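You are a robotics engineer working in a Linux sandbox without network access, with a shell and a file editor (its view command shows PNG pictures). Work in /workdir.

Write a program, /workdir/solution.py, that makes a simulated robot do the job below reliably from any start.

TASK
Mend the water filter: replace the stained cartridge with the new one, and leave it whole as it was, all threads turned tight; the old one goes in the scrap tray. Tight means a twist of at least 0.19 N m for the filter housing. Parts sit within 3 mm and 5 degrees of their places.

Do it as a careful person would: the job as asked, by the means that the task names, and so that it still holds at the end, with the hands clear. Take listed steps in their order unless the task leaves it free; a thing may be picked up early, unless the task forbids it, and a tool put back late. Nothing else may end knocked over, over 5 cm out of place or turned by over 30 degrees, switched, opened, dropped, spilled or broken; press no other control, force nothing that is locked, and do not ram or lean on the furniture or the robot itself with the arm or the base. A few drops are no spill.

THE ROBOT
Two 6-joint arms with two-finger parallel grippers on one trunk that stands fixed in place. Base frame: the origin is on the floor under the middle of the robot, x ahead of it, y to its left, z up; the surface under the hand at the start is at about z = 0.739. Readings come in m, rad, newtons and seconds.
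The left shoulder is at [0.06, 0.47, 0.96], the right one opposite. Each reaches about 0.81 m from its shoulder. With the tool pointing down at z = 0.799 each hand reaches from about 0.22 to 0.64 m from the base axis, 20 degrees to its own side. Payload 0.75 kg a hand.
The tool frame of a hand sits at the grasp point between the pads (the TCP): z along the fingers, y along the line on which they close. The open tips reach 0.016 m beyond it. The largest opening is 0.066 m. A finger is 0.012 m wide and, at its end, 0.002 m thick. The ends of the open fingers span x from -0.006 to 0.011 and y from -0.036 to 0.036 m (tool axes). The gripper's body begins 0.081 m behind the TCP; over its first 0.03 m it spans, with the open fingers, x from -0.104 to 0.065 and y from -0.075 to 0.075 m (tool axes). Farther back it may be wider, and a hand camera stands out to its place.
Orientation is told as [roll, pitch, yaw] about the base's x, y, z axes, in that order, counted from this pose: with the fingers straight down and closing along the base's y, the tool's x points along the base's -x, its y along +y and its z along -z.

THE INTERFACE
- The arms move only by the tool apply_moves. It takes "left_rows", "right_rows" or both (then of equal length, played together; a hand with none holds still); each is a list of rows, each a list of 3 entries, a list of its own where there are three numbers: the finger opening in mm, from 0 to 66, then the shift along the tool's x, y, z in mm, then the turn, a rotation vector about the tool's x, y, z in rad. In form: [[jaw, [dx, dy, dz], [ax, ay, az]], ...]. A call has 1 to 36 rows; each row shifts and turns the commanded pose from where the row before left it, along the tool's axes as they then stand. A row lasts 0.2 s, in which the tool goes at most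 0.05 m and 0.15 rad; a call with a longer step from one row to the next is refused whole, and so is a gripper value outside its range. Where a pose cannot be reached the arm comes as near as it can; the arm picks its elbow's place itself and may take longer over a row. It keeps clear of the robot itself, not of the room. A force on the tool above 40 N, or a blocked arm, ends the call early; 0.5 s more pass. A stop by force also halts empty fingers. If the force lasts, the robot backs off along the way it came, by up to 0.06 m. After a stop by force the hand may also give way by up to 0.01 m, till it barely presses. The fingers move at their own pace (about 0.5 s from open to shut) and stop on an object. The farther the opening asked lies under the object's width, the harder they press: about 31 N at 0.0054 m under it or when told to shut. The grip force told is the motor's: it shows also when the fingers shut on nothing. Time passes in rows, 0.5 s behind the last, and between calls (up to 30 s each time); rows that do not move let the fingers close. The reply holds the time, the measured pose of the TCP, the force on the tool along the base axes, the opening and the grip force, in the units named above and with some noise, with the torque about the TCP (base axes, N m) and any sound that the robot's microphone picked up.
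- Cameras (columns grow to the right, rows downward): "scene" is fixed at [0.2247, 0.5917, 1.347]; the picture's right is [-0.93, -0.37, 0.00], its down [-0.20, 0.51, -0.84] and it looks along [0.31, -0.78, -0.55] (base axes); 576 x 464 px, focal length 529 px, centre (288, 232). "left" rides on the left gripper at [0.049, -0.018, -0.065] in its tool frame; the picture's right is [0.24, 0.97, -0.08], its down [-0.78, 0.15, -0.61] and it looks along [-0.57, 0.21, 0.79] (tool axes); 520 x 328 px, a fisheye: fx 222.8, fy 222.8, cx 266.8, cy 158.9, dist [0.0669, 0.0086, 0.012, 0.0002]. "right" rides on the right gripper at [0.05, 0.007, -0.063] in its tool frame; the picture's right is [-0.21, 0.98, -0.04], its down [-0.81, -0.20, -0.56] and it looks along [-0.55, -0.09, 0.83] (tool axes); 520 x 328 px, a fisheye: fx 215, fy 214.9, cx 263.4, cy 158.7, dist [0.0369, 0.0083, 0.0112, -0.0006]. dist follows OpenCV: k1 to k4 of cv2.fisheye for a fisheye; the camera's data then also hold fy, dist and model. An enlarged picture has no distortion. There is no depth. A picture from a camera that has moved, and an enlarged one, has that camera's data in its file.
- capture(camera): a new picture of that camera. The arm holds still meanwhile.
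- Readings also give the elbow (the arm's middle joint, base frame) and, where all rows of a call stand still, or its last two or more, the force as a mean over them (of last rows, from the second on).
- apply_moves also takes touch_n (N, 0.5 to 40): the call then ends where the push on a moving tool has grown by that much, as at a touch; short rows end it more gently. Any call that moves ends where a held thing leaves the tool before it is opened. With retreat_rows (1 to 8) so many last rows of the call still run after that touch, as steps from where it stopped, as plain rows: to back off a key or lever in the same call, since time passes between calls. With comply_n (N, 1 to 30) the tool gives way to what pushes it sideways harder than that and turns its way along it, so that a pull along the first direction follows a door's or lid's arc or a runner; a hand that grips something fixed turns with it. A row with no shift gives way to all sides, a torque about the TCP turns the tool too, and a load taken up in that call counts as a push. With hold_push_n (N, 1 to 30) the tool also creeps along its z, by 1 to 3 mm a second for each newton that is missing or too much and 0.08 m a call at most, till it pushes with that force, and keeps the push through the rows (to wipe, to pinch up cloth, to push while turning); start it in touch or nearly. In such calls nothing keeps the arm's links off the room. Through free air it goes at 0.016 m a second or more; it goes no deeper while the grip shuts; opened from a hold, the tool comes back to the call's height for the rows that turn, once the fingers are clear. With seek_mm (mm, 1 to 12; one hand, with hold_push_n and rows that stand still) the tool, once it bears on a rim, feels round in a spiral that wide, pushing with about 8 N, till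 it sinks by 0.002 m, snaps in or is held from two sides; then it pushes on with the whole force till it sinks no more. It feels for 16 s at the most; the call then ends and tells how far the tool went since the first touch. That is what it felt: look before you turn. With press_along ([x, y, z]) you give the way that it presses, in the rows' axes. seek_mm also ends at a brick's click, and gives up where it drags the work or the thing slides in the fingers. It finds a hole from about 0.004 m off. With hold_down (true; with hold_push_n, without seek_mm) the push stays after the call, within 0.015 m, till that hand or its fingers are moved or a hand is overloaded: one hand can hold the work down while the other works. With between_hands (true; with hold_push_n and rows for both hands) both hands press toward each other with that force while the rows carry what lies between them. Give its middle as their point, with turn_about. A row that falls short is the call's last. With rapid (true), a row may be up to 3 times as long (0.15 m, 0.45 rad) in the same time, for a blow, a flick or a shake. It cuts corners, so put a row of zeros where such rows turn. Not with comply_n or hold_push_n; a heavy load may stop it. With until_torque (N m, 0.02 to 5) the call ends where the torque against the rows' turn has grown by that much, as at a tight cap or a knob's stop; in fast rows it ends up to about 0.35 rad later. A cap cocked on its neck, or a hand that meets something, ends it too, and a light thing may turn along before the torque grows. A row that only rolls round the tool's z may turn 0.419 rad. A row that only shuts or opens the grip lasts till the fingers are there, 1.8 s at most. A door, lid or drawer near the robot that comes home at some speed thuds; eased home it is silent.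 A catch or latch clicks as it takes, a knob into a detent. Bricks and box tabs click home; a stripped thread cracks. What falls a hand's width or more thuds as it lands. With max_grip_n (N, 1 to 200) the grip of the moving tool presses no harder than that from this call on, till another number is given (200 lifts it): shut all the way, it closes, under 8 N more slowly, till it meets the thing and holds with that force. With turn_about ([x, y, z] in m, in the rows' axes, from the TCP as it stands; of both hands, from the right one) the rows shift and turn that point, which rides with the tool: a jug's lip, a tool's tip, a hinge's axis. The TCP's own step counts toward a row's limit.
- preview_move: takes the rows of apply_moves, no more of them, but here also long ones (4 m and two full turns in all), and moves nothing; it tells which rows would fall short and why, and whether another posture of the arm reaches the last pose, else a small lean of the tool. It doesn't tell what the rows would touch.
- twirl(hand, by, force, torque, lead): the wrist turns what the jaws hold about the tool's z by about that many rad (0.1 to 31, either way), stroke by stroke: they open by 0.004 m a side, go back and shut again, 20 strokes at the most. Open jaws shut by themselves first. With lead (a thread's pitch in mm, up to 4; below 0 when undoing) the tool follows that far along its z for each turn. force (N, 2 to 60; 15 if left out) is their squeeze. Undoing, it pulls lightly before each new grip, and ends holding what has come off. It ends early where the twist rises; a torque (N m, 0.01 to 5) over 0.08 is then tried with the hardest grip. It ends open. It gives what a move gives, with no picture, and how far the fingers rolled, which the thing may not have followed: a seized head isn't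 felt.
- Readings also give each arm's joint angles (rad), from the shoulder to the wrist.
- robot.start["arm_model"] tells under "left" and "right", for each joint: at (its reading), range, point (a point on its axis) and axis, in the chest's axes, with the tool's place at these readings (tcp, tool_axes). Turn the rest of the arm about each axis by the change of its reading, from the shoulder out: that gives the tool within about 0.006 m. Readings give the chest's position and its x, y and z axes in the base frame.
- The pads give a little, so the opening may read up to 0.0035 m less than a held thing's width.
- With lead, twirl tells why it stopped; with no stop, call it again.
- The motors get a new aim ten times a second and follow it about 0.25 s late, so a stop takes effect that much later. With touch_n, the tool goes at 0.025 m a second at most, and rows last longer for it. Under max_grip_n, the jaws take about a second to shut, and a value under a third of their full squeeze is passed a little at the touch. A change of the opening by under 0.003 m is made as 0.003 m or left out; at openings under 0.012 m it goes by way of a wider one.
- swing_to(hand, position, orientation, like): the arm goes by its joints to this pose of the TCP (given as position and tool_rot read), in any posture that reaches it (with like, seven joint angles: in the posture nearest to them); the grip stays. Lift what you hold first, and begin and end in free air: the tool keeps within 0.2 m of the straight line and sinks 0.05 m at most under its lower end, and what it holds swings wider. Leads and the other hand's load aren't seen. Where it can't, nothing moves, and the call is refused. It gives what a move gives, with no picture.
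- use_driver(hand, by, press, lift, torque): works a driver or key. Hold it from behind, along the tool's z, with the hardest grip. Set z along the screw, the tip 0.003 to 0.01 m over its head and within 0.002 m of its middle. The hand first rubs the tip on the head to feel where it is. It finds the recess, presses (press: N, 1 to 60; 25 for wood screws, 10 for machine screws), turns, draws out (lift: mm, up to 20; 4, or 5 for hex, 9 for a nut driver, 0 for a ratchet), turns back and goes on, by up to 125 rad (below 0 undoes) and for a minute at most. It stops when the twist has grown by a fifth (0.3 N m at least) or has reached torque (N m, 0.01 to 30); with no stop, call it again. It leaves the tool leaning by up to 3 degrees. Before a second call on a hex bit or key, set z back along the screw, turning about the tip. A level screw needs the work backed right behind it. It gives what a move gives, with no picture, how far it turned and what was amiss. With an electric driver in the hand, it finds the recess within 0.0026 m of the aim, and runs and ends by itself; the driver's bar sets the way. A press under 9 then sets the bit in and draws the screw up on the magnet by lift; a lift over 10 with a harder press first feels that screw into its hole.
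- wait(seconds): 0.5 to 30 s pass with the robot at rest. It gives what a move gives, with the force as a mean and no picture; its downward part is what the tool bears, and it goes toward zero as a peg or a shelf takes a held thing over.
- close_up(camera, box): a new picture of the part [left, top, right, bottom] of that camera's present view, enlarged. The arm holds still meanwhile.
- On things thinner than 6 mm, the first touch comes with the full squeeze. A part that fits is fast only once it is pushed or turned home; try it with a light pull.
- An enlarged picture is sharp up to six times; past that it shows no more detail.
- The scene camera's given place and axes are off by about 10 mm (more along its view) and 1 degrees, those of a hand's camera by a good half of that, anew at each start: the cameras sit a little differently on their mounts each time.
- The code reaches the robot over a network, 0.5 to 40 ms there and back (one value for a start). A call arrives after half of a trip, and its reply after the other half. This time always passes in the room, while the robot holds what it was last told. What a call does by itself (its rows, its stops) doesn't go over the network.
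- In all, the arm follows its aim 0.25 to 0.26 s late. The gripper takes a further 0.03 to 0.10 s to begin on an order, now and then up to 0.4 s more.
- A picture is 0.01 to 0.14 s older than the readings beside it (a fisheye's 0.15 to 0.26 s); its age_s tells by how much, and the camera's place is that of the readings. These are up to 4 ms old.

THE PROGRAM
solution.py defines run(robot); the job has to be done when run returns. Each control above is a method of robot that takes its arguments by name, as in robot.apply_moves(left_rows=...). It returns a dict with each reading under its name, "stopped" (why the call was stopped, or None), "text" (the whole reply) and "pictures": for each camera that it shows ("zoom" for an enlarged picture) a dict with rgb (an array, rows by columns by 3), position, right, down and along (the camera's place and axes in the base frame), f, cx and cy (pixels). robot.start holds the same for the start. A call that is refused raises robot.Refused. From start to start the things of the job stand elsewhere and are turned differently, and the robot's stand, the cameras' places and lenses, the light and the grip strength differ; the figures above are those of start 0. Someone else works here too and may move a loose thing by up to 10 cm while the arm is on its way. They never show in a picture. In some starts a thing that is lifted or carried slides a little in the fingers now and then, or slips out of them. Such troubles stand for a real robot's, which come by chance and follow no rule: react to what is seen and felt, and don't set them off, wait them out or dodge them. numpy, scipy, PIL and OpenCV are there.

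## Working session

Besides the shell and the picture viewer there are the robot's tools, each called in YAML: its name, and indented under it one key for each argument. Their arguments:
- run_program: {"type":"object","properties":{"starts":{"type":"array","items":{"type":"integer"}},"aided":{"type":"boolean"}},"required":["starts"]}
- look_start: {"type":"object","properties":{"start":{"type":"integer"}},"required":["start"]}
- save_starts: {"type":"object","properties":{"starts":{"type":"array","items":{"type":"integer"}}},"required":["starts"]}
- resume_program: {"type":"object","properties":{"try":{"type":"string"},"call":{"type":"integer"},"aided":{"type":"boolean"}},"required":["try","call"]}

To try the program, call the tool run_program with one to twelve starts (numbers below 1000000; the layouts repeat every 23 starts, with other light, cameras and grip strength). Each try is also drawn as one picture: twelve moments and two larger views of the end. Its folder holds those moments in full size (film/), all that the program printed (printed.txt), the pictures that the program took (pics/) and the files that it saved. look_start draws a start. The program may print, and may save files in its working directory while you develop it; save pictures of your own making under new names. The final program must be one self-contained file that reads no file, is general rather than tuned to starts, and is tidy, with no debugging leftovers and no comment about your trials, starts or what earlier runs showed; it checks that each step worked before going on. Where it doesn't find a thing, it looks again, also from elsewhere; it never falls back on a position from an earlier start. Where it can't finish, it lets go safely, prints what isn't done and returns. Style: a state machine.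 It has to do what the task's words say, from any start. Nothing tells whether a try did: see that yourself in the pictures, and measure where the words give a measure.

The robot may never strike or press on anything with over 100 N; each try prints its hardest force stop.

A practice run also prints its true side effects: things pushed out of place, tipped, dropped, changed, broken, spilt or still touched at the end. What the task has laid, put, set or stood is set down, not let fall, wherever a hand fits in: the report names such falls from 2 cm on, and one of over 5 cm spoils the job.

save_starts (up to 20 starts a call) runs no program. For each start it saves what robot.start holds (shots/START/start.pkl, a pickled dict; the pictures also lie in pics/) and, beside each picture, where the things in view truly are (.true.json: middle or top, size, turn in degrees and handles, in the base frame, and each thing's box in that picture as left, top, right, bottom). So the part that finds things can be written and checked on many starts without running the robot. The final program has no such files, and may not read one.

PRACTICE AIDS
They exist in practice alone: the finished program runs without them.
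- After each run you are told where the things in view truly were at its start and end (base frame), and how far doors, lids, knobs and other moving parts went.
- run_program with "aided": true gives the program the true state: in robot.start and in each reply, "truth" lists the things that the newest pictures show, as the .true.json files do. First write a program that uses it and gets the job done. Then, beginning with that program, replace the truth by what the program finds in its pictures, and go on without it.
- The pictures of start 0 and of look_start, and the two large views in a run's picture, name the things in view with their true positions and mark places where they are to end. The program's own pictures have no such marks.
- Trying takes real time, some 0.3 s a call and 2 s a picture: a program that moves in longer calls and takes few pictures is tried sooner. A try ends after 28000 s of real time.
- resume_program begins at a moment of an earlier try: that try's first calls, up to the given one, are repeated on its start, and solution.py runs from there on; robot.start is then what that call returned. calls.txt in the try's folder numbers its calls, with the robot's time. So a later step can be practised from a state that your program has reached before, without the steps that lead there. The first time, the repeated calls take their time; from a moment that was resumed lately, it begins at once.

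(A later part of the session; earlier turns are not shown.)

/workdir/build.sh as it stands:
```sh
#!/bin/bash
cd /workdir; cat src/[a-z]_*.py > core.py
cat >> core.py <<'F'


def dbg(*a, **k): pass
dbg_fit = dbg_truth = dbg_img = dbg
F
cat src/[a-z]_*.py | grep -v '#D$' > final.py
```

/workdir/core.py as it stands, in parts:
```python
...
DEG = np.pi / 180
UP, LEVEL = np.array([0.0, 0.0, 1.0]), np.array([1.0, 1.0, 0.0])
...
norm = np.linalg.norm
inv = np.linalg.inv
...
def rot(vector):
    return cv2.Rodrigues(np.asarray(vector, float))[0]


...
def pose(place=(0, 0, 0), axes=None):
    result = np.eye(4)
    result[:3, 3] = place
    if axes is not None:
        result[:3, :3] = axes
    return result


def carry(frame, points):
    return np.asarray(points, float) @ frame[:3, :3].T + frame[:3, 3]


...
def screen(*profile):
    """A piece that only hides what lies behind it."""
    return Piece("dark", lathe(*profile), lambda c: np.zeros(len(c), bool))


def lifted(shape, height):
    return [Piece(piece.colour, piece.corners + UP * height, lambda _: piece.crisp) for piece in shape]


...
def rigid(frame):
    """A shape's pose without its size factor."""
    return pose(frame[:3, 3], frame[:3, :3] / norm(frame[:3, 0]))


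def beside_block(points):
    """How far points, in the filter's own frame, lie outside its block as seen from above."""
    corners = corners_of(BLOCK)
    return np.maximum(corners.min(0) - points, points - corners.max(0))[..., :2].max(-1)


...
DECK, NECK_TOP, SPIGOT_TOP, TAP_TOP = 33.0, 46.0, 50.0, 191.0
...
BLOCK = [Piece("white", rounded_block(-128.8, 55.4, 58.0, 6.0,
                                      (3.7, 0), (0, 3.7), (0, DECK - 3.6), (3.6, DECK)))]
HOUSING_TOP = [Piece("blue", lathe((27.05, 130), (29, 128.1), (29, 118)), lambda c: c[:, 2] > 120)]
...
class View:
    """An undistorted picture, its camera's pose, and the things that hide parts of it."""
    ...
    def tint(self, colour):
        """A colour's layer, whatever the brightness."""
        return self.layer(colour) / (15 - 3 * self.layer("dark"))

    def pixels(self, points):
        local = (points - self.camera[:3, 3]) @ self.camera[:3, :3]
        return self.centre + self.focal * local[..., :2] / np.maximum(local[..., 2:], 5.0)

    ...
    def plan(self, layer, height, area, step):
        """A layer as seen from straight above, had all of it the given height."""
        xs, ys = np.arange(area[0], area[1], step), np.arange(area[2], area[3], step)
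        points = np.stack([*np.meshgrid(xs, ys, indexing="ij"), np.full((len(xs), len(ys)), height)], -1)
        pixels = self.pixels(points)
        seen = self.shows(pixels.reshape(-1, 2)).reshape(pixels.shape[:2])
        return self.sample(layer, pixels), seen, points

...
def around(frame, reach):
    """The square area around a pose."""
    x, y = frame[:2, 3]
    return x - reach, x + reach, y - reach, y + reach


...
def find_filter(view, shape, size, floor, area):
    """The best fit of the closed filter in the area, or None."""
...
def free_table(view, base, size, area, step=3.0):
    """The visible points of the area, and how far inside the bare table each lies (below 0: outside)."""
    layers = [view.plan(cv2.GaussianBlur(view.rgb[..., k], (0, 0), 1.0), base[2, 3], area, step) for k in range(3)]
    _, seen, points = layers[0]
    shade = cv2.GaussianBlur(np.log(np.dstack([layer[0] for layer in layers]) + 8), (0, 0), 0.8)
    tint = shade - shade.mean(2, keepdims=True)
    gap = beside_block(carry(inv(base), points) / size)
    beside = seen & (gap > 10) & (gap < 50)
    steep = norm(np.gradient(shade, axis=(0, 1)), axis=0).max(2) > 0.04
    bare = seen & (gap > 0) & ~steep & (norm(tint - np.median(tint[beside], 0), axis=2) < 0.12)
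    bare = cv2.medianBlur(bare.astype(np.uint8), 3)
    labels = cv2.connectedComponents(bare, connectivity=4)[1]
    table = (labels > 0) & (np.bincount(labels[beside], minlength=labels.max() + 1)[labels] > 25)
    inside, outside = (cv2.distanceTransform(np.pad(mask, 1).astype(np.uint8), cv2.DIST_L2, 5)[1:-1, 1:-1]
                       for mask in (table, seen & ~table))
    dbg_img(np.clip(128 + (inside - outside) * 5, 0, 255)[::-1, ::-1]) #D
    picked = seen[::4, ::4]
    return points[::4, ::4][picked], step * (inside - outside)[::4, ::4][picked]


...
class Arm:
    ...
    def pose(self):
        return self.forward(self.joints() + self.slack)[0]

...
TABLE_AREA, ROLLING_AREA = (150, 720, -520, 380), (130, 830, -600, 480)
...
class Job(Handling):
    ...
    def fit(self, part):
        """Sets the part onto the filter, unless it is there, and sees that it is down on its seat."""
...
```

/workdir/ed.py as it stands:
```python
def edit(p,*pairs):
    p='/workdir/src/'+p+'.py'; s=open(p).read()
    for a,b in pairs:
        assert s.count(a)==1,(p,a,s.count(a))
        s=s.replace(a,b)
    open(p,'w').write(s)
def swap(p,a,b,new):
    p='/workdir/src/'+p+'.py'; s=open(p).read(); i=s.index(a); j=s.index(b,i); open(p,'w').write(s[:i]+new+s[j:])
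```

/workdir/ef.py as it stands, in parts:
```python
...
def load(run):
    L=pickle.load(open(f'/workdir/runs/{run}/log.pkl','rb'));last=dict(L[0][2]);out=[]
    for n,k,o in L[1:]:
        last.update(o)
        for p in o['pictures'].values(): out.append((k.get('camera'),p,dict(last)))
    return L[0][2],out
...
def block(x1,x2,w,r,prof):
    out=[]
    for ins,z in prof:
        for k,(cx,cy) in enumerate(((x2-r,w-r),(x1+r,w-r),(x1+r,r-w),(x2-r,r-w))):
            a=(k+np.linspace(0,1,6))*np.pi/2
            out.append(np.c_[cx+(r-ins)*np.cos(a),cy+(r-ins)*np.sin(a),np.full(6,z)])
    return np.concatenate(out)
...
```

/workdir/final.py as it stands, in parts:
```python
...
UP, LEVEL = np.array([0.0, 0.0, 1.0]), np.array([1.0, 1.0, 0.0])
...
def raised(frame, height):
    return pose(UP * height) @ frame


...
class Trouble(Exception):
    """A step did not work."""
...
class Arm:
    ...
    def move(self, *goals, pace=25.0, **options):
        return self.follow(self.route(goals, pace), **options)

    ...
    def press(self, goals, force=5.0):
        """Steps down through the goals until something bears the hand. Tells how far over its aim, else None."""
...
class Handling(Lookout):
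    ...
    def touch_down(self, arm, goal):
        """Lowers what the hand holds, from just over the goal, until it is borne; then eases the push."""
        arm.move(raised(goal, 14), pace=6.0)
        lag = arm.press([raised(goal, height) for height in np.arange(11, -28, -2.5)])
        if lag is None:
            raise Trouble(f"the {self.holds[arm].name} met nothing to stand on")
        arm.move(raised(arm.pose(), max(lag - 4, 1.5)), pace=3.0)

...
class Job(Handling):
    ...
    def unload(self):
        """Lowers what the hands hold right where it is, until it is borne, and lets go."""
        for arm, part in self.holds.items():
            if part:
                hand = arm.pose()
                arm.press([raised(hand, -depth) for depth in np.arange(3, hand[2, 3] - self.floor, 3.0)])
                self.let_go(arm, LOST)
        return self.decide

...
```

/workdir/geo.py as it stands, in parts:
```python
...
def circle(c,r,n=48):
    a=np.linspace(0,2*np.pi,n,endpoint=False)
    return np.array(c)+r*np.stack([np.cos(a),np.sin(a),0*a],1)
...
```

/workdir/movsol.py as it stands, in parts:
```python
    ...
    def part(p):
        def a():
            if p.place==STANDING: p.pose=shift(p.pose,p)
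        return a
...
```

View /workdir/runs/063_start407/film.png

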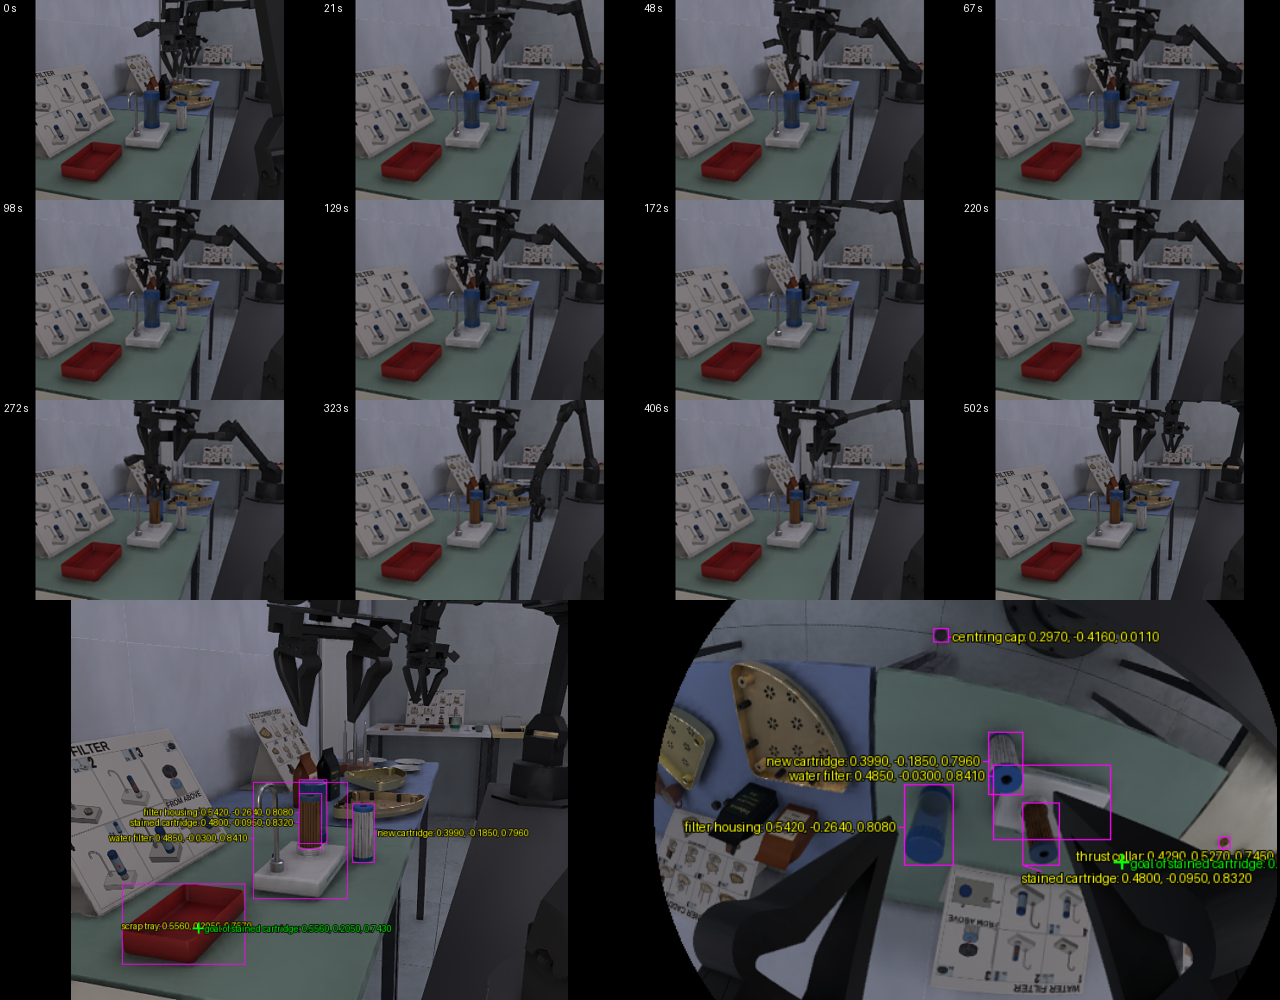

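```bash
cd /workdir && ls *.py | tr '\n' ' '; ls runs/063_start407/pics/*.png | xargs -n1 basename | tr '\n' ' '; python - <<'E'
import json,glob
for f in sorted(glob.glob('/workdir/runs/063_start407/pics/*zoom.json')):
    d=json.load(open(f))
    if d['f']<700: print(f[-13:-5],{k:d[k] for k in d if k in('position','f','camera','box','along')})
print(d)
E
```

```text
calls.py core.py core_old.py dev.py devrun.py devsol.py ed.py ef.py exp.py final.py fitbase.py fitfinger.py geo.py inject.py injsol.py kin.py kin2.py mont.py movsol.py off.py ov.py rep.py replay.py sfm.py slidesol.py solution.py summ.py t1.py t10.py t11.py t12.py t13.py t14.py t15.py t2.py t3.py t4.py t5.py t6.py t7.py t8.py t9.py tab.py 000_left.png 000_right.png 000_scene.png 004_zoom.png 008_zoom.png 011_zoom.png 015_zoom.png 018_zoom.png 022_zoom.png 026_zoom.png 030_zoom.png 034_zoom.png 037_zoom.png 041_zoom.png 045_zoom.png 048_zoom.png 054_zoom.png 058_zoom.png 062_zoom.png 065_zoom.png 069_zoom.png 082_zoom.png 085_zoom.png 089_zoom.png 093_zoom.png 105_zoom.png 109_zoom.png 112_zoom.png 116_zoom.png 119_zoom.png 123_zoom.png 134_zoom.png 137_zoom.png 140_zoom.png 144_zoom.png 147_zoom.png 150_zoom.png 154_zoom.png 157_zoom.png 160_zoom.png 164_zoom.png 168_zoom.png 172_zoom.png 176_zoom.png 179_zoom.png 182_zoom.png 185_zoom.png 188_zoom.png 192_zoom.png 195_zoom.png 198_zoom.png 217_zoom.png 220_zoom.png 223_zoom.png 226_zoom.png 230_zoom.png 233_zoom.png 238_zoom.png 241_zoom.png 243_zoom.png 247_zoom.png 269_zoom.png 272_zoom.png 297_zoom.png 301_zoom.png 304_zoom.png 307_zoom.png 310_zoom.png 314_zoom.png 317_zoom.png 320_zoom.png 323_zoom.png 327_zoom.png 330_zoom.png 333_zoom.png 336_zoom.png 339_zoom.png 343_zoom.png 346_zoom.png 349_zoom.png 352_zoom.png 356_zoom.png 359_zoom.png 362_zoom.png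 365_zoom.png 368_zoom.png 371_zoom.png 375_zoom.png 378_zoom.png 381_zoom.png 384_zoom.png 387_zoom.png 390_zoom.png 394_zoom.png 397_zoom.png 400_zoom.png 403_zoom.png 406_zoom.png 004_zoom {'position': [0.2593, -0.1618, 1.1274], 'along': [0.7563, -0.1378, -0.6394], 'f': 322.4}
008_zoom {'position': [0.2596, -0.162, 1.1283], 'along': [0.7609, -0.1388, -0.6338], 'f': 184.6}
011_zoom {'position': [0.3854, -0.1448, 1.07], 'along': [0.6557, 0.1373, -0.7423], 'f': 247.9}
015_zoom {'position': [0.3749, -0.0772, 1.0264], 'along': [0.6225, -0.2795, -0.731], 'f': 247.9}
018_zoom {'position': [0.4519, -0.1772, 1.0425], 'along': [0.4483, 0.4004, -0.7992], 'f': 247.9}
022_zoom {'position': [0.4405, -0.117, 1.0272], 'along': [0.5659, 0.1989, -0.8001], 'f': 247.9}
026_zoom {'position': [0.4057, -0.2654, 1.1281], 'along': [0.4889, 0.1544, -0.8585], 'f': 184.6}
030_zoom {'position': [0.2607, 0.2781, 1.1175], 'along': [0.7513, -0.1605, -0.6403], 'f': 316.2}
034_zoom {'position': [0.3265, 0.1146, 1.0853], 'along': [0.7457, -0.5871, -0.3147], 'f': 186.9}
037_zoom {'position': [0.4726, 0.1897, 1.0937], 'along': [0.2944, -0.907, -0.3012], 'f': 186.9}
041_zoom {'position': [0.3014, -0.0197, 1.0949], 'along': [0.8934, -0.1462, -0.4249], 'f': 186.9}
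045_zoom {'position': [0.4773, 0.2322, 1.103], 'along': [0.6907, -0.1143, -0.7141], 'f': 186.9}
048_zoom {'position': [0.4712, 0.2293, 1.1068], 'along': [0.6675, -0.0999, -0.7378], 'f': 186.9}
054_zoom {'position': [0.5205, -0.0509, 1.0327], 'along': [-0.2918, -0.396, -0.8707], 'f': 247.9}
058_zoom {'position': [0.5231, -0.0523, 1.0067], 'along': [-0.3396, -0.4389, -0.8319], 'f': 247.9}
062_zoom {'position': [0.5196, -0.0492, 1.006], 'along': [-0.3489, -0.4448, -0.8249], 'f': 247.9}
065_zoom {'position': [0.5209, -0.048, 1.0057], 'along': [-0.3449, -0.4462, -0.8259], 'f': 247.9}
069_zoom {'position': [0.5196, -0.0486, 1.0049], 'along': [-0.3509, -0.4508, -0.8207], 'f': 247.9}
082_zoom {'position': [0.5157, -0.0528, 1.0301], 'along': [-0.2925, -0.4018, -0.8678], 'f': 247.9}
085_zoom {'position': [0.5209, -0.0517, 1.0153], 'along': [-0.3489, -0.4396, -0.8276], 'f': 247.9}
089_zoom {'position': [0.5191, -0.0486, 1.0074], 'along': [-0.3502, -0.4526, -0.8201], 'f': 247.9}
093_zoom {'position': [0.5171, -0.049, 1.0073], 'along': [-0.3583, -0.4589, -0.813], 'f': 247.9}
105_zoom {'position': [0.5135, -0.0534, 1.0329], 'along': [-0.2977, -0.4029, -0.8654], 'f': 247.9}
109_zoom {'position': [0.5214, -0.0516, 1.0144], 'along': [-0.3452, -0.4412, -0.8283], 'f': 247.9}
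112_zoom {'position': [0.5177, -0.0508, 1.0109], 'along': [-0.35, -0.4514, -0.8208], 'f': 247.9}
116_zoom {'position': [0.5201, -0.0501, 1.0105], 'along': [-0.3514, -0.4513, -0.8203], 'f': 247.9}
119_zoom {'position': [0.5159, -0.0486, 1.0116], 'along': [-0.3525, -0.4574, -0.8164], 'f': 247.9}
123_zoom {'position': [0.5176, -0.0501, 1.0107], 'along': [-0.3524, -0.4522, -0.8193], 'f': 247.9}
134_zoom {'position': [0.3995, -0.2702, 1.1332], 'along': [0.4954, 0.1623, -0.8534], 'f': 184.6}
137_zoom {'position': [0.4433, -0.1292, 1.0318], 'along': [0.5175, 0.2994, -0.8016], 'f': 247.9}
140_zoom {'position': [0.4454, -0.1276, 1.0158], 'along': [0.4565, 0.2423, -0.8561], 'f': 247.9}
144_zoom {'position': [0.4398, -0.1257, 1.0141], 'along': [0.4513, 0.2452, -0.858], 'f': 247.9}
147_zoom {'position': [0.4437, -0.1263, 1.0165], 'along': [0.4502, 0.2434, -0.8591], 'f': 247.9}
150_zoom {'position': [0.4419, -0.1273, 1.0138], 'along': [0.448, 0.2501, -0.8584], 'f': 247.9}
154_zoom {'position': [0.4454, -0.1268, 1.0126], 'along': [0.4505, 0.2439, -0.8588], 'f': 247.9}
157_zoom {'position': [0.4393, -0.1259, 1.0185], 'along': [0.4485, 0.2505, -0.858], 'f': 247.9}
160_zoom {'position': [0.4442, -0.1261, 1.0152], 'along': [0.4504, 0.2469, -0.858], 'f': 247.9}
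164_zoom {'position': [0.4416, -0.1281, 1.0152], 'along': [0.4524, 0.2443, -0.8578], 'f': 247.9}
168_zoom {'position': [0.4418, -0.1293, 0.9741], 'along': [0.4496, 0.2359, -0.8615], 'f': 247.9}
172_zoom {'position': [0.4409, -0.1285, 0.9806], 'along': [0.4457, 0.2299, -0.8652], 'f': 247.9}
176_zoom {'position': [0.4397, -0.1289, 0.9973], 'along': [0.4471, 0.2347, -0.8631], 'f': 247.9}
179_zoom {'position': [0.4386, -0.1306, 1.0083], 'along': [0.4558, 0.2439, -0.8561], 'f': 247.9}
182_zoom {'position': [0.434, -0.1343, 1.0292], 'along': [0.4762, 0.2547, -0.8417], 'f': 247.9}
185_zoom {'position': [0.4313, -0.1367, 1.049], 'along': [0.489, 0.2681, -0.83], 'f': 247.9}
188_zoom {'position': [0.4264, -0.1407, 1.0663], 'along': [0.5031, 0.2797, -0.8177], 'f': 247.9}
192_zoom {'position': [0.4232, -0.1437, 1.088], 'along': [0.5198, 0.2944, -0.802], 'f': 247.9}
195_zoom {'position': [0.4177, -0.149, 1.1043], 'along': [0.5329, 0.312, -0.7865], 'f': 247.9}
198_zoom {'position': [0.4957, -0.2816, 0.9701], 'along': [0.5171, 0.0898, -0.8512], 'f': 247.9}
217_zoom {'position': [0.4955, -0.2807, 0.9973], 'along': [0.5167, 0.0819, -0.8523], 'f': 247.9}
220_zoom {'position': [0.3933, -0.2697, 1.1282], 'along': [0.4875, 0.1509, -0.86], 'f': 184.6}
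223_zoom {'position': [0.4389, -0.1304, 1.0096], 'along': [0.463, 0.2452, -0.8517], 'f': 247.9}
226_zoom {'position': [0.4418, -0.1304, 0.9894], 'along': [0.4569, 0.24, -0.8565], 'f': 247.9}
230_zoom {'position': [0.44, -0.1279, 0.989], 'along': [0.4567, 0.2441, -0.8555], 'f': 247.9}
233_zoom {'position': [0.4421, -0.1292, 0.9867], 'along': [0.4478, 0.2378, -0.862], 'f': 247.9}
238_zoom {'position': [0.4424, -0.1291, 0.9938], 'along': [0.4487, 0.2376, -0.8614], 'f': 247.9}
241_zoom {'position': [0.4394, -0.1289, 1.0036], 'along': [0.469, 0.2614, -0.8436], 'f': 247.9}
243_zoom {'position': [0.4394, -0.1289, 1.0036], 'along': [0.469, 0.2614, -0.8436], 'f': 247.9}
247_zoom {'position': [0.2324, -0.3867, 0.8727], 'along': [0.5201, 0.0767, -0.8507], 'f': 247.9}
269_zoom {'position': [0.2343, -0.3891, 0.8085], 'along': [0.5077, 0.058, -0.8596], 'f': 247.9}
272_zoom {'position': [0.2328, -0.3886, 0.8708], 'along': [0.4864, 0.0633, -0.8714], 'f': 247.9}
297_zoom {'position': [0.2115, -0.3982, 1.1149], 'along': [0.506, 0.0921, -0.8576], 'f': 184.6}
301_zoom {'position': [0.2365, -0.0807, 1.0877], 'along': [0.3162, 0.3814, -0.8687], 'f': 630.4}
304_zoom {'position': [0.3861, -0.1646, 1.0361], 'along': [-0.4956, 0.6862, -0.5324], 'f': 635.2}
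307_zoom {'position': [0.09, -0.0113, 1.0387], 'along': [0.7916, -0.2346, -0.5642], 'f': 639.5}
310_zoom {'position': [0.2523, -0.0514, 1.0964], 'along': [0.2712, 0.32, -0.9077], 'f': 630.4}
314_zoom {'position': [0.1774, -0.2038, 1.0287], 'along': [0.4706, 0.6883, -0.552], 'f': 641.7}
317_zoom {'position': [0.2343, -0.0753, 1.0799], 'along': [0.318, 0.4023, -0.8585], 'f': 632.5}
320_zoom {'position': [0.387, -0.1571, 1.0294], 'along': [-0.5044, 0.6782, -0.5343], 'f': 632.5}
323_zoom {'position': [0.091, -0.0047, 1.03], 'along': [0.7959, -0.2278, -0.5609], 'f': 638.6}
327_zoom {'position': [0.2536, -0.0458, 1.0879], 'along': [0.2685, 0.3241, -0.9071], 'f': 630.0}
330_zoom {'position': [0.1762, -0.1949, 1.0215], 'along': [0.4704, 0.6908, -0.5491], 'f': 635.6}
333_zoom {'position': [0.1946, -0.3989, 1.1128], 'along': [0.5008, 0.1105, -0.8585], 'f': 184.6}
336_zoom {'position': [0.2106, -0.428, 1.116], 'along': [0.5023, -0.0101, -0.8646], 'f': 184.6}
339_zoom {'position': [0.3446, -0.2226, 1.0828], 'along': [0.459, 0.2178, -0.8614], 'f': 633.8}
343_zoom {'position': [0.4432, -0.3624, 1.03], 'along': [-0.1589, 0.8372, -0.5233], 'f': 631.2}
346_zoom {'position': [0.2462, -0.099, 1.0266], 'along': [0.6128, -0.5617, -0.5559], 'f': 627.0}
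349_zoom {'position': [0.4062, -0.1758, 1.0928], 'along': [0.2806, 0.0982, -0.9548], 'f': 641.3}
352_zoom {'position': [0.241, -0.3102, 1.018], 'along': [0.7184, 0.4277, -0.5487], 'f': 630.0}
356_zoom {'position': [0.222, -0.2941, 1.1145], 'along': [0.4385, 0.2599, -0.8603], 'f': 184.6}
359_zoom {'position': [0.2976, -0.4231, 1.1161], 'along': [0.4987, -0.0235, -0.8665], 'f': 184.6}
362_zoom {'position': [0.3444, -0.228, 1.0871], 'along': [0.4659, 0.2147, -0.8583], 'f': 632.1}
365_zoom {'position': [0.4433, -0.3666, 1.035], 'along': [-0.153, 0.8321, -0.5332], 'f': 639.5}
368_zoom {'position': [0.2461, -0.1021, 1.031], 'along': [0.6161, -0.5535, -0.5604], 'f': 630.4}
371_zoom {'position': [0.407, -0.1803, 1.0952], 'along': [0.2892, 0.0943, -0.9527], 'f': 632.1}
375_zoom {'position': [0.2367, -0.3116, 1.0243], 'along': [0.7263, 0.417, -0.5465], 'f': 635.2}
378_zoom {'position': [0.3032, -0.3333, 1.1158], 'along': [0.487, 0.13, -0.8637], 'f': 184.6}
381_zoom {'position': [0.1921, -0.4287, 1.1165], 'along': [0.5289, 0.0068, -0.8487], 'f': 184.6}
384_zoom {'position': [0.2214, -0.2356, 1.1158], 'along': [0.3792, 0.3197, -0.8684], 'f': 184.6}
387_zoom {'position': [0.2395, -0.3563, 1.0824], 'along': [0.4994, 0.1542, -0.8526], 'f': 631.2}
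390_zoom {'position': [0.3134, -0.5112, 1.025], 'along': [-0.0019, 0.8528, -0.5224], 'f': 638.2}
394_zoom {'position': [0.1695, -0.2209, 1.0246], 'along': [0.5105, -0.6691, -0.5401], 'f': 619.1}
397_zoom {'position': [0.3257, -0.3148, 1.0898], 'along': [0.2477, 0.0183, -0.9686], 'f': 636.5}
400_zoom {'position': [0.1243, -0.4226, 1.0144], 'along': [0.7878, 0.296, -0.5401], 'f': 628.3}
403_zoom {'position': [0.4112, -0.3807, 1.1155], 'along': [0.4906, -0.0071, -0.8713], 'f': 184.6}
406_zoom {'position': [0.4098, -0.4169, 1.1195], 'along': [0.5147, -0.0461, -0.8561], 'f': 184.6}
{'position': [0.4098, -0.4169, 1.1195], 'right': [0.0695, 0.9975, -0.0119], 'down': [0.8545, -0.0533, 0.5166], 'along': [0.5147, -0.0461, -0.8561], 'f': 184.6, 'cx': 256.9, 'cy': 338.9, 'age_s': 0.206}
```

```bash
cd /workdir && cat t13.py | head -40; cat > t16.py <<'E'
import json,numpy as np,cv2
from core import *
np.set_printoptions(precision=3, suppress=True, linewidth=170)
out=[]
for n in ('026','220'):
    f=f'runs/063_start407/pics/{n}_zoom'; d=json.load(open(f+'.json')); d['rgb']=cv2.imread(f+'.png')[...,::-1]
    v=View(d); base=pose((482,-95,739),rot(UP*-86*DEG))
    g,room=free_table(v,base,1.07,TABLE_AREA)
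    im=(255*(v.rgb/255.)**.7).astype(np.uint8).copy()
    for p,r in zip(v.pixels(g),room):
        if r>0: cv2.circle(im,tuple(np.round(p).astype(int)),1,(0,255,0) if r>36 else (255,255,0),-1)
    out.append(im)
cv2.imwrite('/tmp/a.png',np.hstack(out)[...,::-1]); print(im.shape)
E
python t16.py
```

```text
import pickle,glob,numpy as np,sys
for d in sorted(glob.glob(f'runs/{sys.argv[1]}_*')):
    log=pickle.load(open(d+'/log.pkl','rb'))
    f=[(round(float(np.linalg.norm(o[s+'_force'])),0),s[0],round(o['t'])) for n,k,o in log for s in('left','right') if s+'_force' in o]
    print(d[-3:],max(f),end='; ')
(520, 520, 3)
```

View /tmp/a.png

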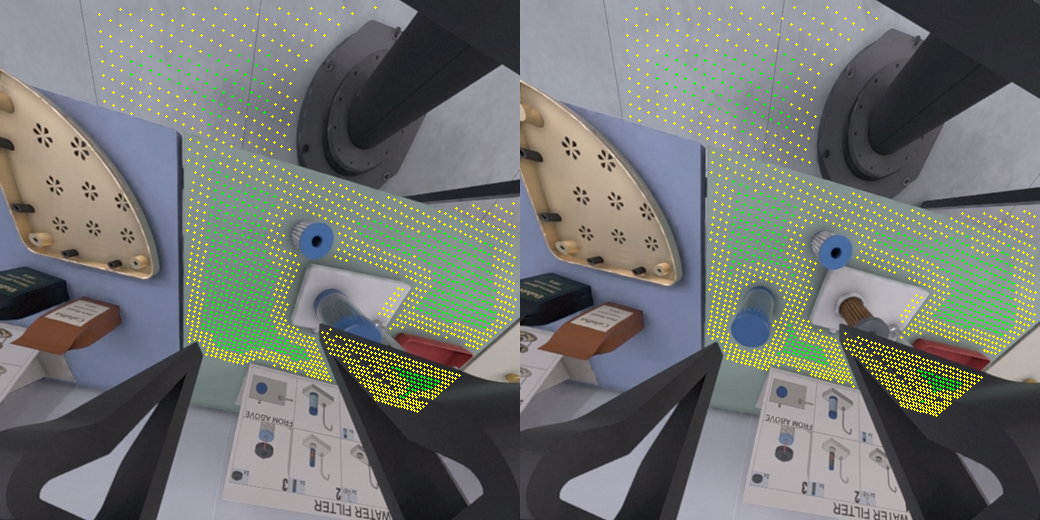

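```bash
cd /workdir && cat > t17.py <<'E'
import json,glob,pickle,numpy as np,cv2,re
from core import *
from multiprocessing import Pool
L={12:(437,39,-97),13:(439,-157,-79),14:(444,-82,-71),15:(473,-92,-88),16:(491,-88,-82),17:(502,-115,-79),18:(423,-45,-101),19:(393,-81,-82),20:(463,-91,-85),21:(480,-77,-85),22:(417,-72,-70),0:(458,-142,-104),1:(463,-73,-92),2:(450,-116,-67),3:(371,-132,-92),4:(430,-136,-104),5:(382,-95,-102),6:(458,-97,-90),7:(414,-119,-86),8:(426,-69,-107),9:(447,-127,-110),10:(431,-64,-99),11:(434,-108,-100)}
def one(a):
    n,d=a
    for f in sorted(glob.glob(d+'/pics/*zoom.json'))[4:12]:
        p=json.load(open(f))
        if p['f']<215 and p['along'][2]<-0.75 and p['position'][2]>1.09 and p['position'][1]<L[n%23][1]/1000-0.1: break
    else: return None
    p['rgb']=cv2.imread(f[:-4]+'png')[...,::-1].copy(); v=View(p); x,y,w=L[n%23]; base=pose((x,y,739),rot(UP*w*DEG))
    shape=lifted(HOUSING_TOP,DECK)+[screen((29,DECK))]+BLOCK
    v.covers=[np.array([(318,320),(520,370),(520,520),(370,520)]),np.array([(205,340),(0,400),(0,520),(160,520)])]
    try: fit=find_filter(v,shape,1.02,739,around(base,120))
    except Exception: fit=None
    cam=base@inv(rigid(fit.pose))@v.camera if fit else v.camera
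    return n,p,cam,base,v.covers,fit is not None
if __name__=='__main__':
    D={}
    for d in sorted(glob.glob('runs/0[2-9]*_start*')):
        if len(glob.glob(d+'/pics/*zoom.json'))>12: D[int(d.split('start')[1])]=d
    with Pool(4) as P: R=[r for r in P.map(one,list(D.items())) if r]
    print(len(D),len(R),sum(r[5] for r in R)); pickle.dump(R,open('/tmp/maps.pkl','wb'))
E
time python t17.py; cat > t18.py <<'E'
import pickle,numpy as np,cv2
from core import *
np.set_printoptions(precision=3, suppress=True, linewidth=170)
R=pickle.load(open('/tmp/maps.pkl','rb')); O=[]
for n,p,cam,base,cov,ok in R:
    v=View(p,cam); v.covers=cov
    layers=[v.plan(cv2.GaussianBlur(v.rgb[...,k],(0,0),1.0),739,TABLE_AREA,3.0) for k in range(3)]
    _,seen,points=layers[0]
    shade=cv2.GaussianBlur(np.log(np.dstack([l[0] for l in layers])+8),(0,0),0.8); tint=shade-shade.mean(2,keepdims=True)
    gap=beside_block(carry(inv(base),points)/1.02); beside=seen&(gap>10)&(gap<50)
    t0=np.median(tint[beside],0); d=norm(tint-t0,axis=2)
    rel=points-base[:3,3]; tab=seen&(abs(rel[...,0]-10)<40)&(abs(rel[...,1]+150)<50)
    fl=seen&(points[...,0]<190)&(shade.mean(2)>np.median(shade.mean(2)[beside])-0.5)
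    O.append((np.median(d[fl]) if fl.any() else 9,n,np.median(d[beside]),np.median(d[tab]),t0,np.median(tint[fl],0),d*seen))
O.sort(key=first)
for o in O[:12]: print('floor %.3f start %d beside %.3f table %.3f'%o[:4],o[4],o[5])
print('floor',np.percentile([o[0] for o in O],[5,10,25,50,90]),'beside',np.percentile([o[2] for o in O],[50,90,100]),'table',np.percentile([o[3] for o in O],[50,90,100]))
T=[]
for o in O[:10]+sorted(O,key=lambda o:-o[3])[:5]:
    im=cv2.applyColorMap(np.clip(o[6]/0.25*255,0,255).astype(np.uint8),cv2.COLORMAP_JET); cv2.putText(im,str(o[1]),(250,18),0,.5,(255,255,255),1); T.append(im)
cv2.imwrite('/tmp/a.png',np.vstack([np.hstack(T[k:k+5]) for k in range(0,15,5)]))
E
python t18.py 2>&1 | grep -v -i warn
```

```text
203 171 13
  return _methods._mean(a, axis=axis, dtype=dtype,
  ret = um.true_divide(
floor 0.021 start 235 beside 0.010 table 0.010 [-0.05   0.129 -0.079] [-0.057  0.126 -0.068]
floor 0.036 start 187 beside 0.015 table 0.013 [-0.04   0.102 -0.06 ] [-0.042  0.081 -0.034]
floor 0.041 start 95 beside 0.013 table 0.013 [-0.029  0.015  0.009] [-0.028 -0.012  0.037]
floor 0.060 start 256 beside 0.022 table 0.027 [-0.026  0.154 -0.125] [-0.043  0.123 -0.094]
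floor 0.065 start 360 beside 0.011 table 0.012 [-0.056  0.087 -0.036] [-0.037  0.037  0.001]
floor 0.067 start 230 beside 0.011 table 0.008 [-0.03  0.07 -0.04] [-0.001  0.016 -0.014]
floor 0.071 start 164 beside 0.017 table 0.015 [-0.135  0.093  0.039] [-0.112  0.037  0.079]
floor 0.072 start 92 beside 0.007 table 0.006 [-0.083  0.043  0.04 ] [-0.072 -0.013  0.085]
floor 0.074 start 141 beside 0.010 table 0.009 [-0.193  0.134  0.059] [-0.161  0.074  0.086]
floor 0.074 start 233 beside 0.016 table 0.016 [-0.015  0.052 -0.035] [-0.024  0.002  0.018]
floor 0.076 start 13 beside 0.007 table 0.007 [-0.081  0.074  0.006] [-0.041  0.013  0.028]
floor 0.076 start 168 beside 0.007 table 0.006 [-0.064  0.084 -0.02 ] [-0.028  0.022  0.006]
floor [0.074 0.086 0.108 0.129 0.207] beside [0.013 0.02  0.036] table [0.014 0.032 0.135]
real	0m15.400s
user	0m29.502s
sys	0m0.475s
```

View /tmp/a.png

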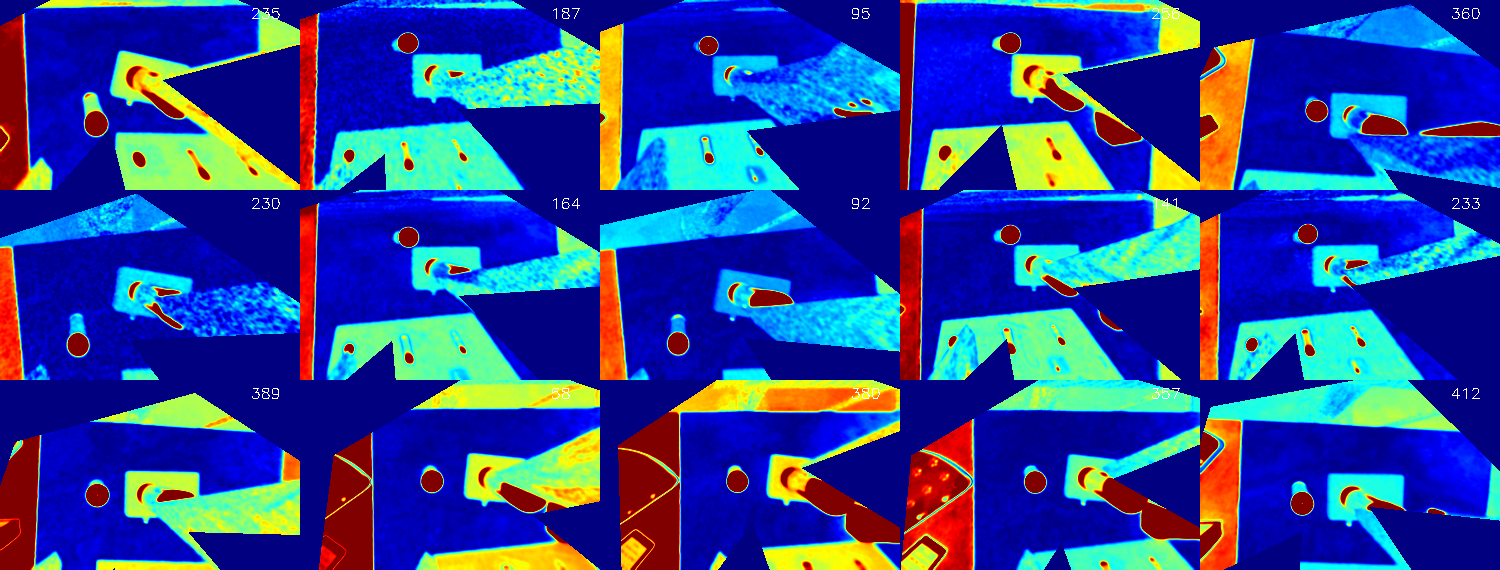

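```bash
cd /workdir && cp core.py core_old.py && grep -n '#D' src/c_vision.py src/g_hands.py | grep -i -E 'img|lag|touch' ; python - <<'E'
from ed import *
edit('c_vision',('''    """The visible points of the area, and how far inside the bare table each lies (below 0: outside)."""
''','''    """The visible points of the area, and how far inside the bare table each lies (below 0: outside).

    The table's tint is taken beside the filter. The white block tells how far from it the grey floor may be.
    """
'''),
('''    bare = seen & (gap > 0) & ~steep & (norm(tint - np.median(tint[beside], 0), axis=2) < 0.12)
''','''    unlike, block = norm(tint - np.median(tint[beside], 0), axis=2), seen & (gap < -10)
    tolerance = np.clip(0.5 * np.median(unlike[block]) if block.any() else 0.06, 0.045, 0.085)
    bare = seen & (gap > 0) & ~steep & (unlike < tolerance)
'''))
E
./build.sh; cat > t19.py <<'E'
import pickle,numpy as np,cv2
import core,core_old
from core import *
R=pickle.load(open('/tmp/maps.pkl','rb')); O=[]
for n,p,cam,base,cov,ok in R:
    v=View(p,cam); v.covers=cov
    g,r0=core_old.free_table(v,base,1.02,TABLE_AREA); g,r1=free_table(v,base,1.02,TABLE_AREA)
    use=(g[:,1]<base[1,3]); a,b=((r0>36)&use).sum(),((r1>36)&use).sum()
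    O.append((b/max(a,1),n,a,b,v,g,r0,r1,g[(r1>36)&use,0].min() if b else 0))
O.sort(key=first); print([(o[1],int(o[2]),int(o[3])) for o in O[:40]])
import collections; D=collections.defaultdict(list)
for o in O: D[o[1]%23].append(int(o[8]))
print({k:(min(x),int(np.median(x))) for k,x in sorted(D.items())})
T=[]
for _,n,a,b,v,g,r0,r1,_ in O[:15]:
    im=(255*(v.rgb/255.)**.7).astype(np.uint8).copy()
    for q,x,y in zip(v.pixels(g),r0,r1):
        if y>36 or x>36: cv2.circle(im,tuple(np.round(q).astype(int)),2,(0,255,0) if y>36 else (255,0,0),-1)
    cv2.putText(im,str(n),(5,30),0,1,(255,255,0),2); T.append(cv2.resize(im[:430],(330,273),interpolation=cv2.INTER_AREA))
cv2.imwrite('/tmp/a.png',np.vstack([np.hstack(T[k:k+5]) for k in range(0,15,5)])[...,::-1])
E
python t19.py
```

```text
src/c_vision.py:298:    dbg_img(np.clip(128 + (inside - outside) * 5, 0, 255)[::-1, ::-1]) #D
[(407, 297, 273), (414, 308, 290), (92, 322, 314), (230, 326, 320), (170, 315, 310), (391, 344, 341), (126, 278, 276), (308, 278, 276), (262, 299, 297), (44, 335, 333), (368, 352, 350), (142, 369, 367), (366, 236, 235), (305, 247, 246), (327, 280, 279), (138, 290, 289), (412, 291, 290), (377, 299, 298), (253, 307, 306), (234, 367, 366), (378, 379, 378), (261, 382, 381), (231, 396, 395), (240, 399, 398), (238, 443, 442), (122, 447, 446), (103, 233, 233), (93, 393, 393), (94, 391, 391), (95, 241, 241), (96, 327, 327), (97, 284, 284), (98, 246, 246), (99, 415, 415), (115, 295, 295), (119, 284, 284), (121, 263, 263), (116, 362, 362), (118, 265, 265), (124, 279, 279)]
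{0: (330, 342), 1: (270, 282), 2: (258, 270), 3: (234, 252), 4: (270, 276), 5: (234, 252), 6: (294, 306), 7: (258, 270), 8: (258, 282), 9: (318, 330), 10: (258, 270), 11: (306, 330), 12: (282, 282), 13: (234, 246), 14: (270, 276), 15: (282, 294), 16: (318, 330), 17: (330, 330), 18: (210, 222), 19: (222, 222), 20: (258, 258), 21: (318, 318), 22: (258, 258)}
```

View /tmp/a.png

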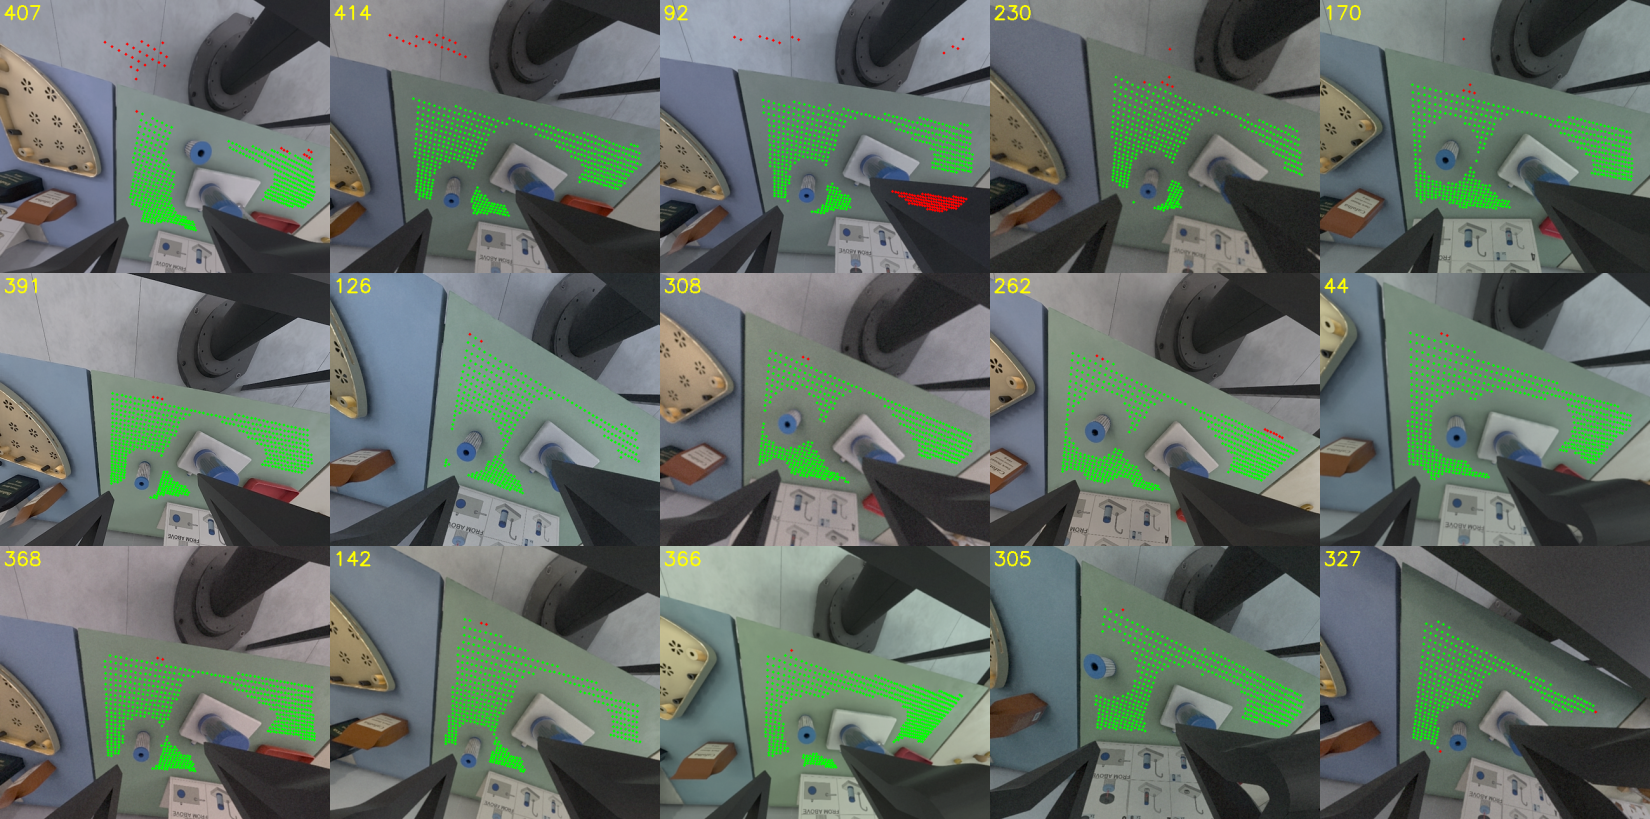

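```bash
cd /workdir && python - <<'E'
from ed import *
edit('g_hands',('''        """Lowers what the hand holds, from just over the goal, until it is borne; then eases the push."""
''','''        """Lowers what the hand holds, from just over the goal, until it is borne; then eases the push.

        A place that bears nothing is struck from the bare table.
        """
'''),
('''            raise Trouble(f"the {self.holds[arm].name} met nothing to stand on")
''','''            self.room = np.minimum(self.room, norm((self.ground - goal[:3, 3]) * LEVEL, axis=1) - 60)
            arm.move(raised(goal, 35), pace=6.0)
            raise Trouble(f"the {self.holds[arm].name} met nothing to stand on at {goal[:2, 3].round()} mm")
'''))
edit('h_job',('''                arm.press([raised(hand, -depth) for depth in np.arange(3, hand[2, 3] - self.floor, 3.0)])
''','''                if arm.press([raised(hand, -depth) for depth in np.arange(3, hand[2, 3] - self.floor + 10, 3)]) is None:
                    arm.move(hand, pace=6.0)
                    raise Trouble(f"there is nothing under the {part.name}")
'''))
E
./build.sh; awk 'length>120' final.py; python -m py_compile final.py && cp final.py solution.py && rm -rf src_v60 && cp -r src src_v64
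python - <<'E'
import json,glob,cv2,numpy as np
# pictures just before the first wide search picture that follows each reported trouble
T=[]
for d in ('runs/063_start406','runs/057_start377'):
    fs=sorted(glob.glob(d+'/pics/*zoom.json')); P=[json.load(open(f)) for f in fs]
    low=[k for k,p in enumerate(P) if p['position'][2]<0.91 and p['position'][1]<-0.1]
    print(d,[(fs[k][-13:-10],P[k]['position']) for k in low[:5]])
    for k in low[1:4]:
        im=cv2.imread(fs[k][:-4]+'png'); im=cv2.resize((255*(im/255.)**.7).astype(np.uint8),(260,260),interpolation=cv2.INTER_AREA); cv2.putText(im,d[-3:]+' '+fs[k][-13:-10],(4,18),0,.6,(0,255,255),2); T.append(im)
cv2.imwrite('/tmp/a.png',np.hstack(T))
E
```

```text
runs/063_start406 [('202', [0.5208, -0.3211, 0.8701]), ('218', [0.522, -0.3237, 0.8677]), ('315', [0.5234, -0.3226, 0.8741]), ('342', [0.5043, -0.2546, 0.8672]), ('345', [0.5027, -0.2606, 0.8477])]
runs/057_start377 [('194', [0.535, -0.4074, 0.8667]), ('211', [0.5352, -0.4093, 0.8647]), ('316', [0.534, -0.411, 0.866]), ('345', [0.4737, -0.354, 0.8674]), ('348', [0.4768, -0.3549, 0.8471])]
```

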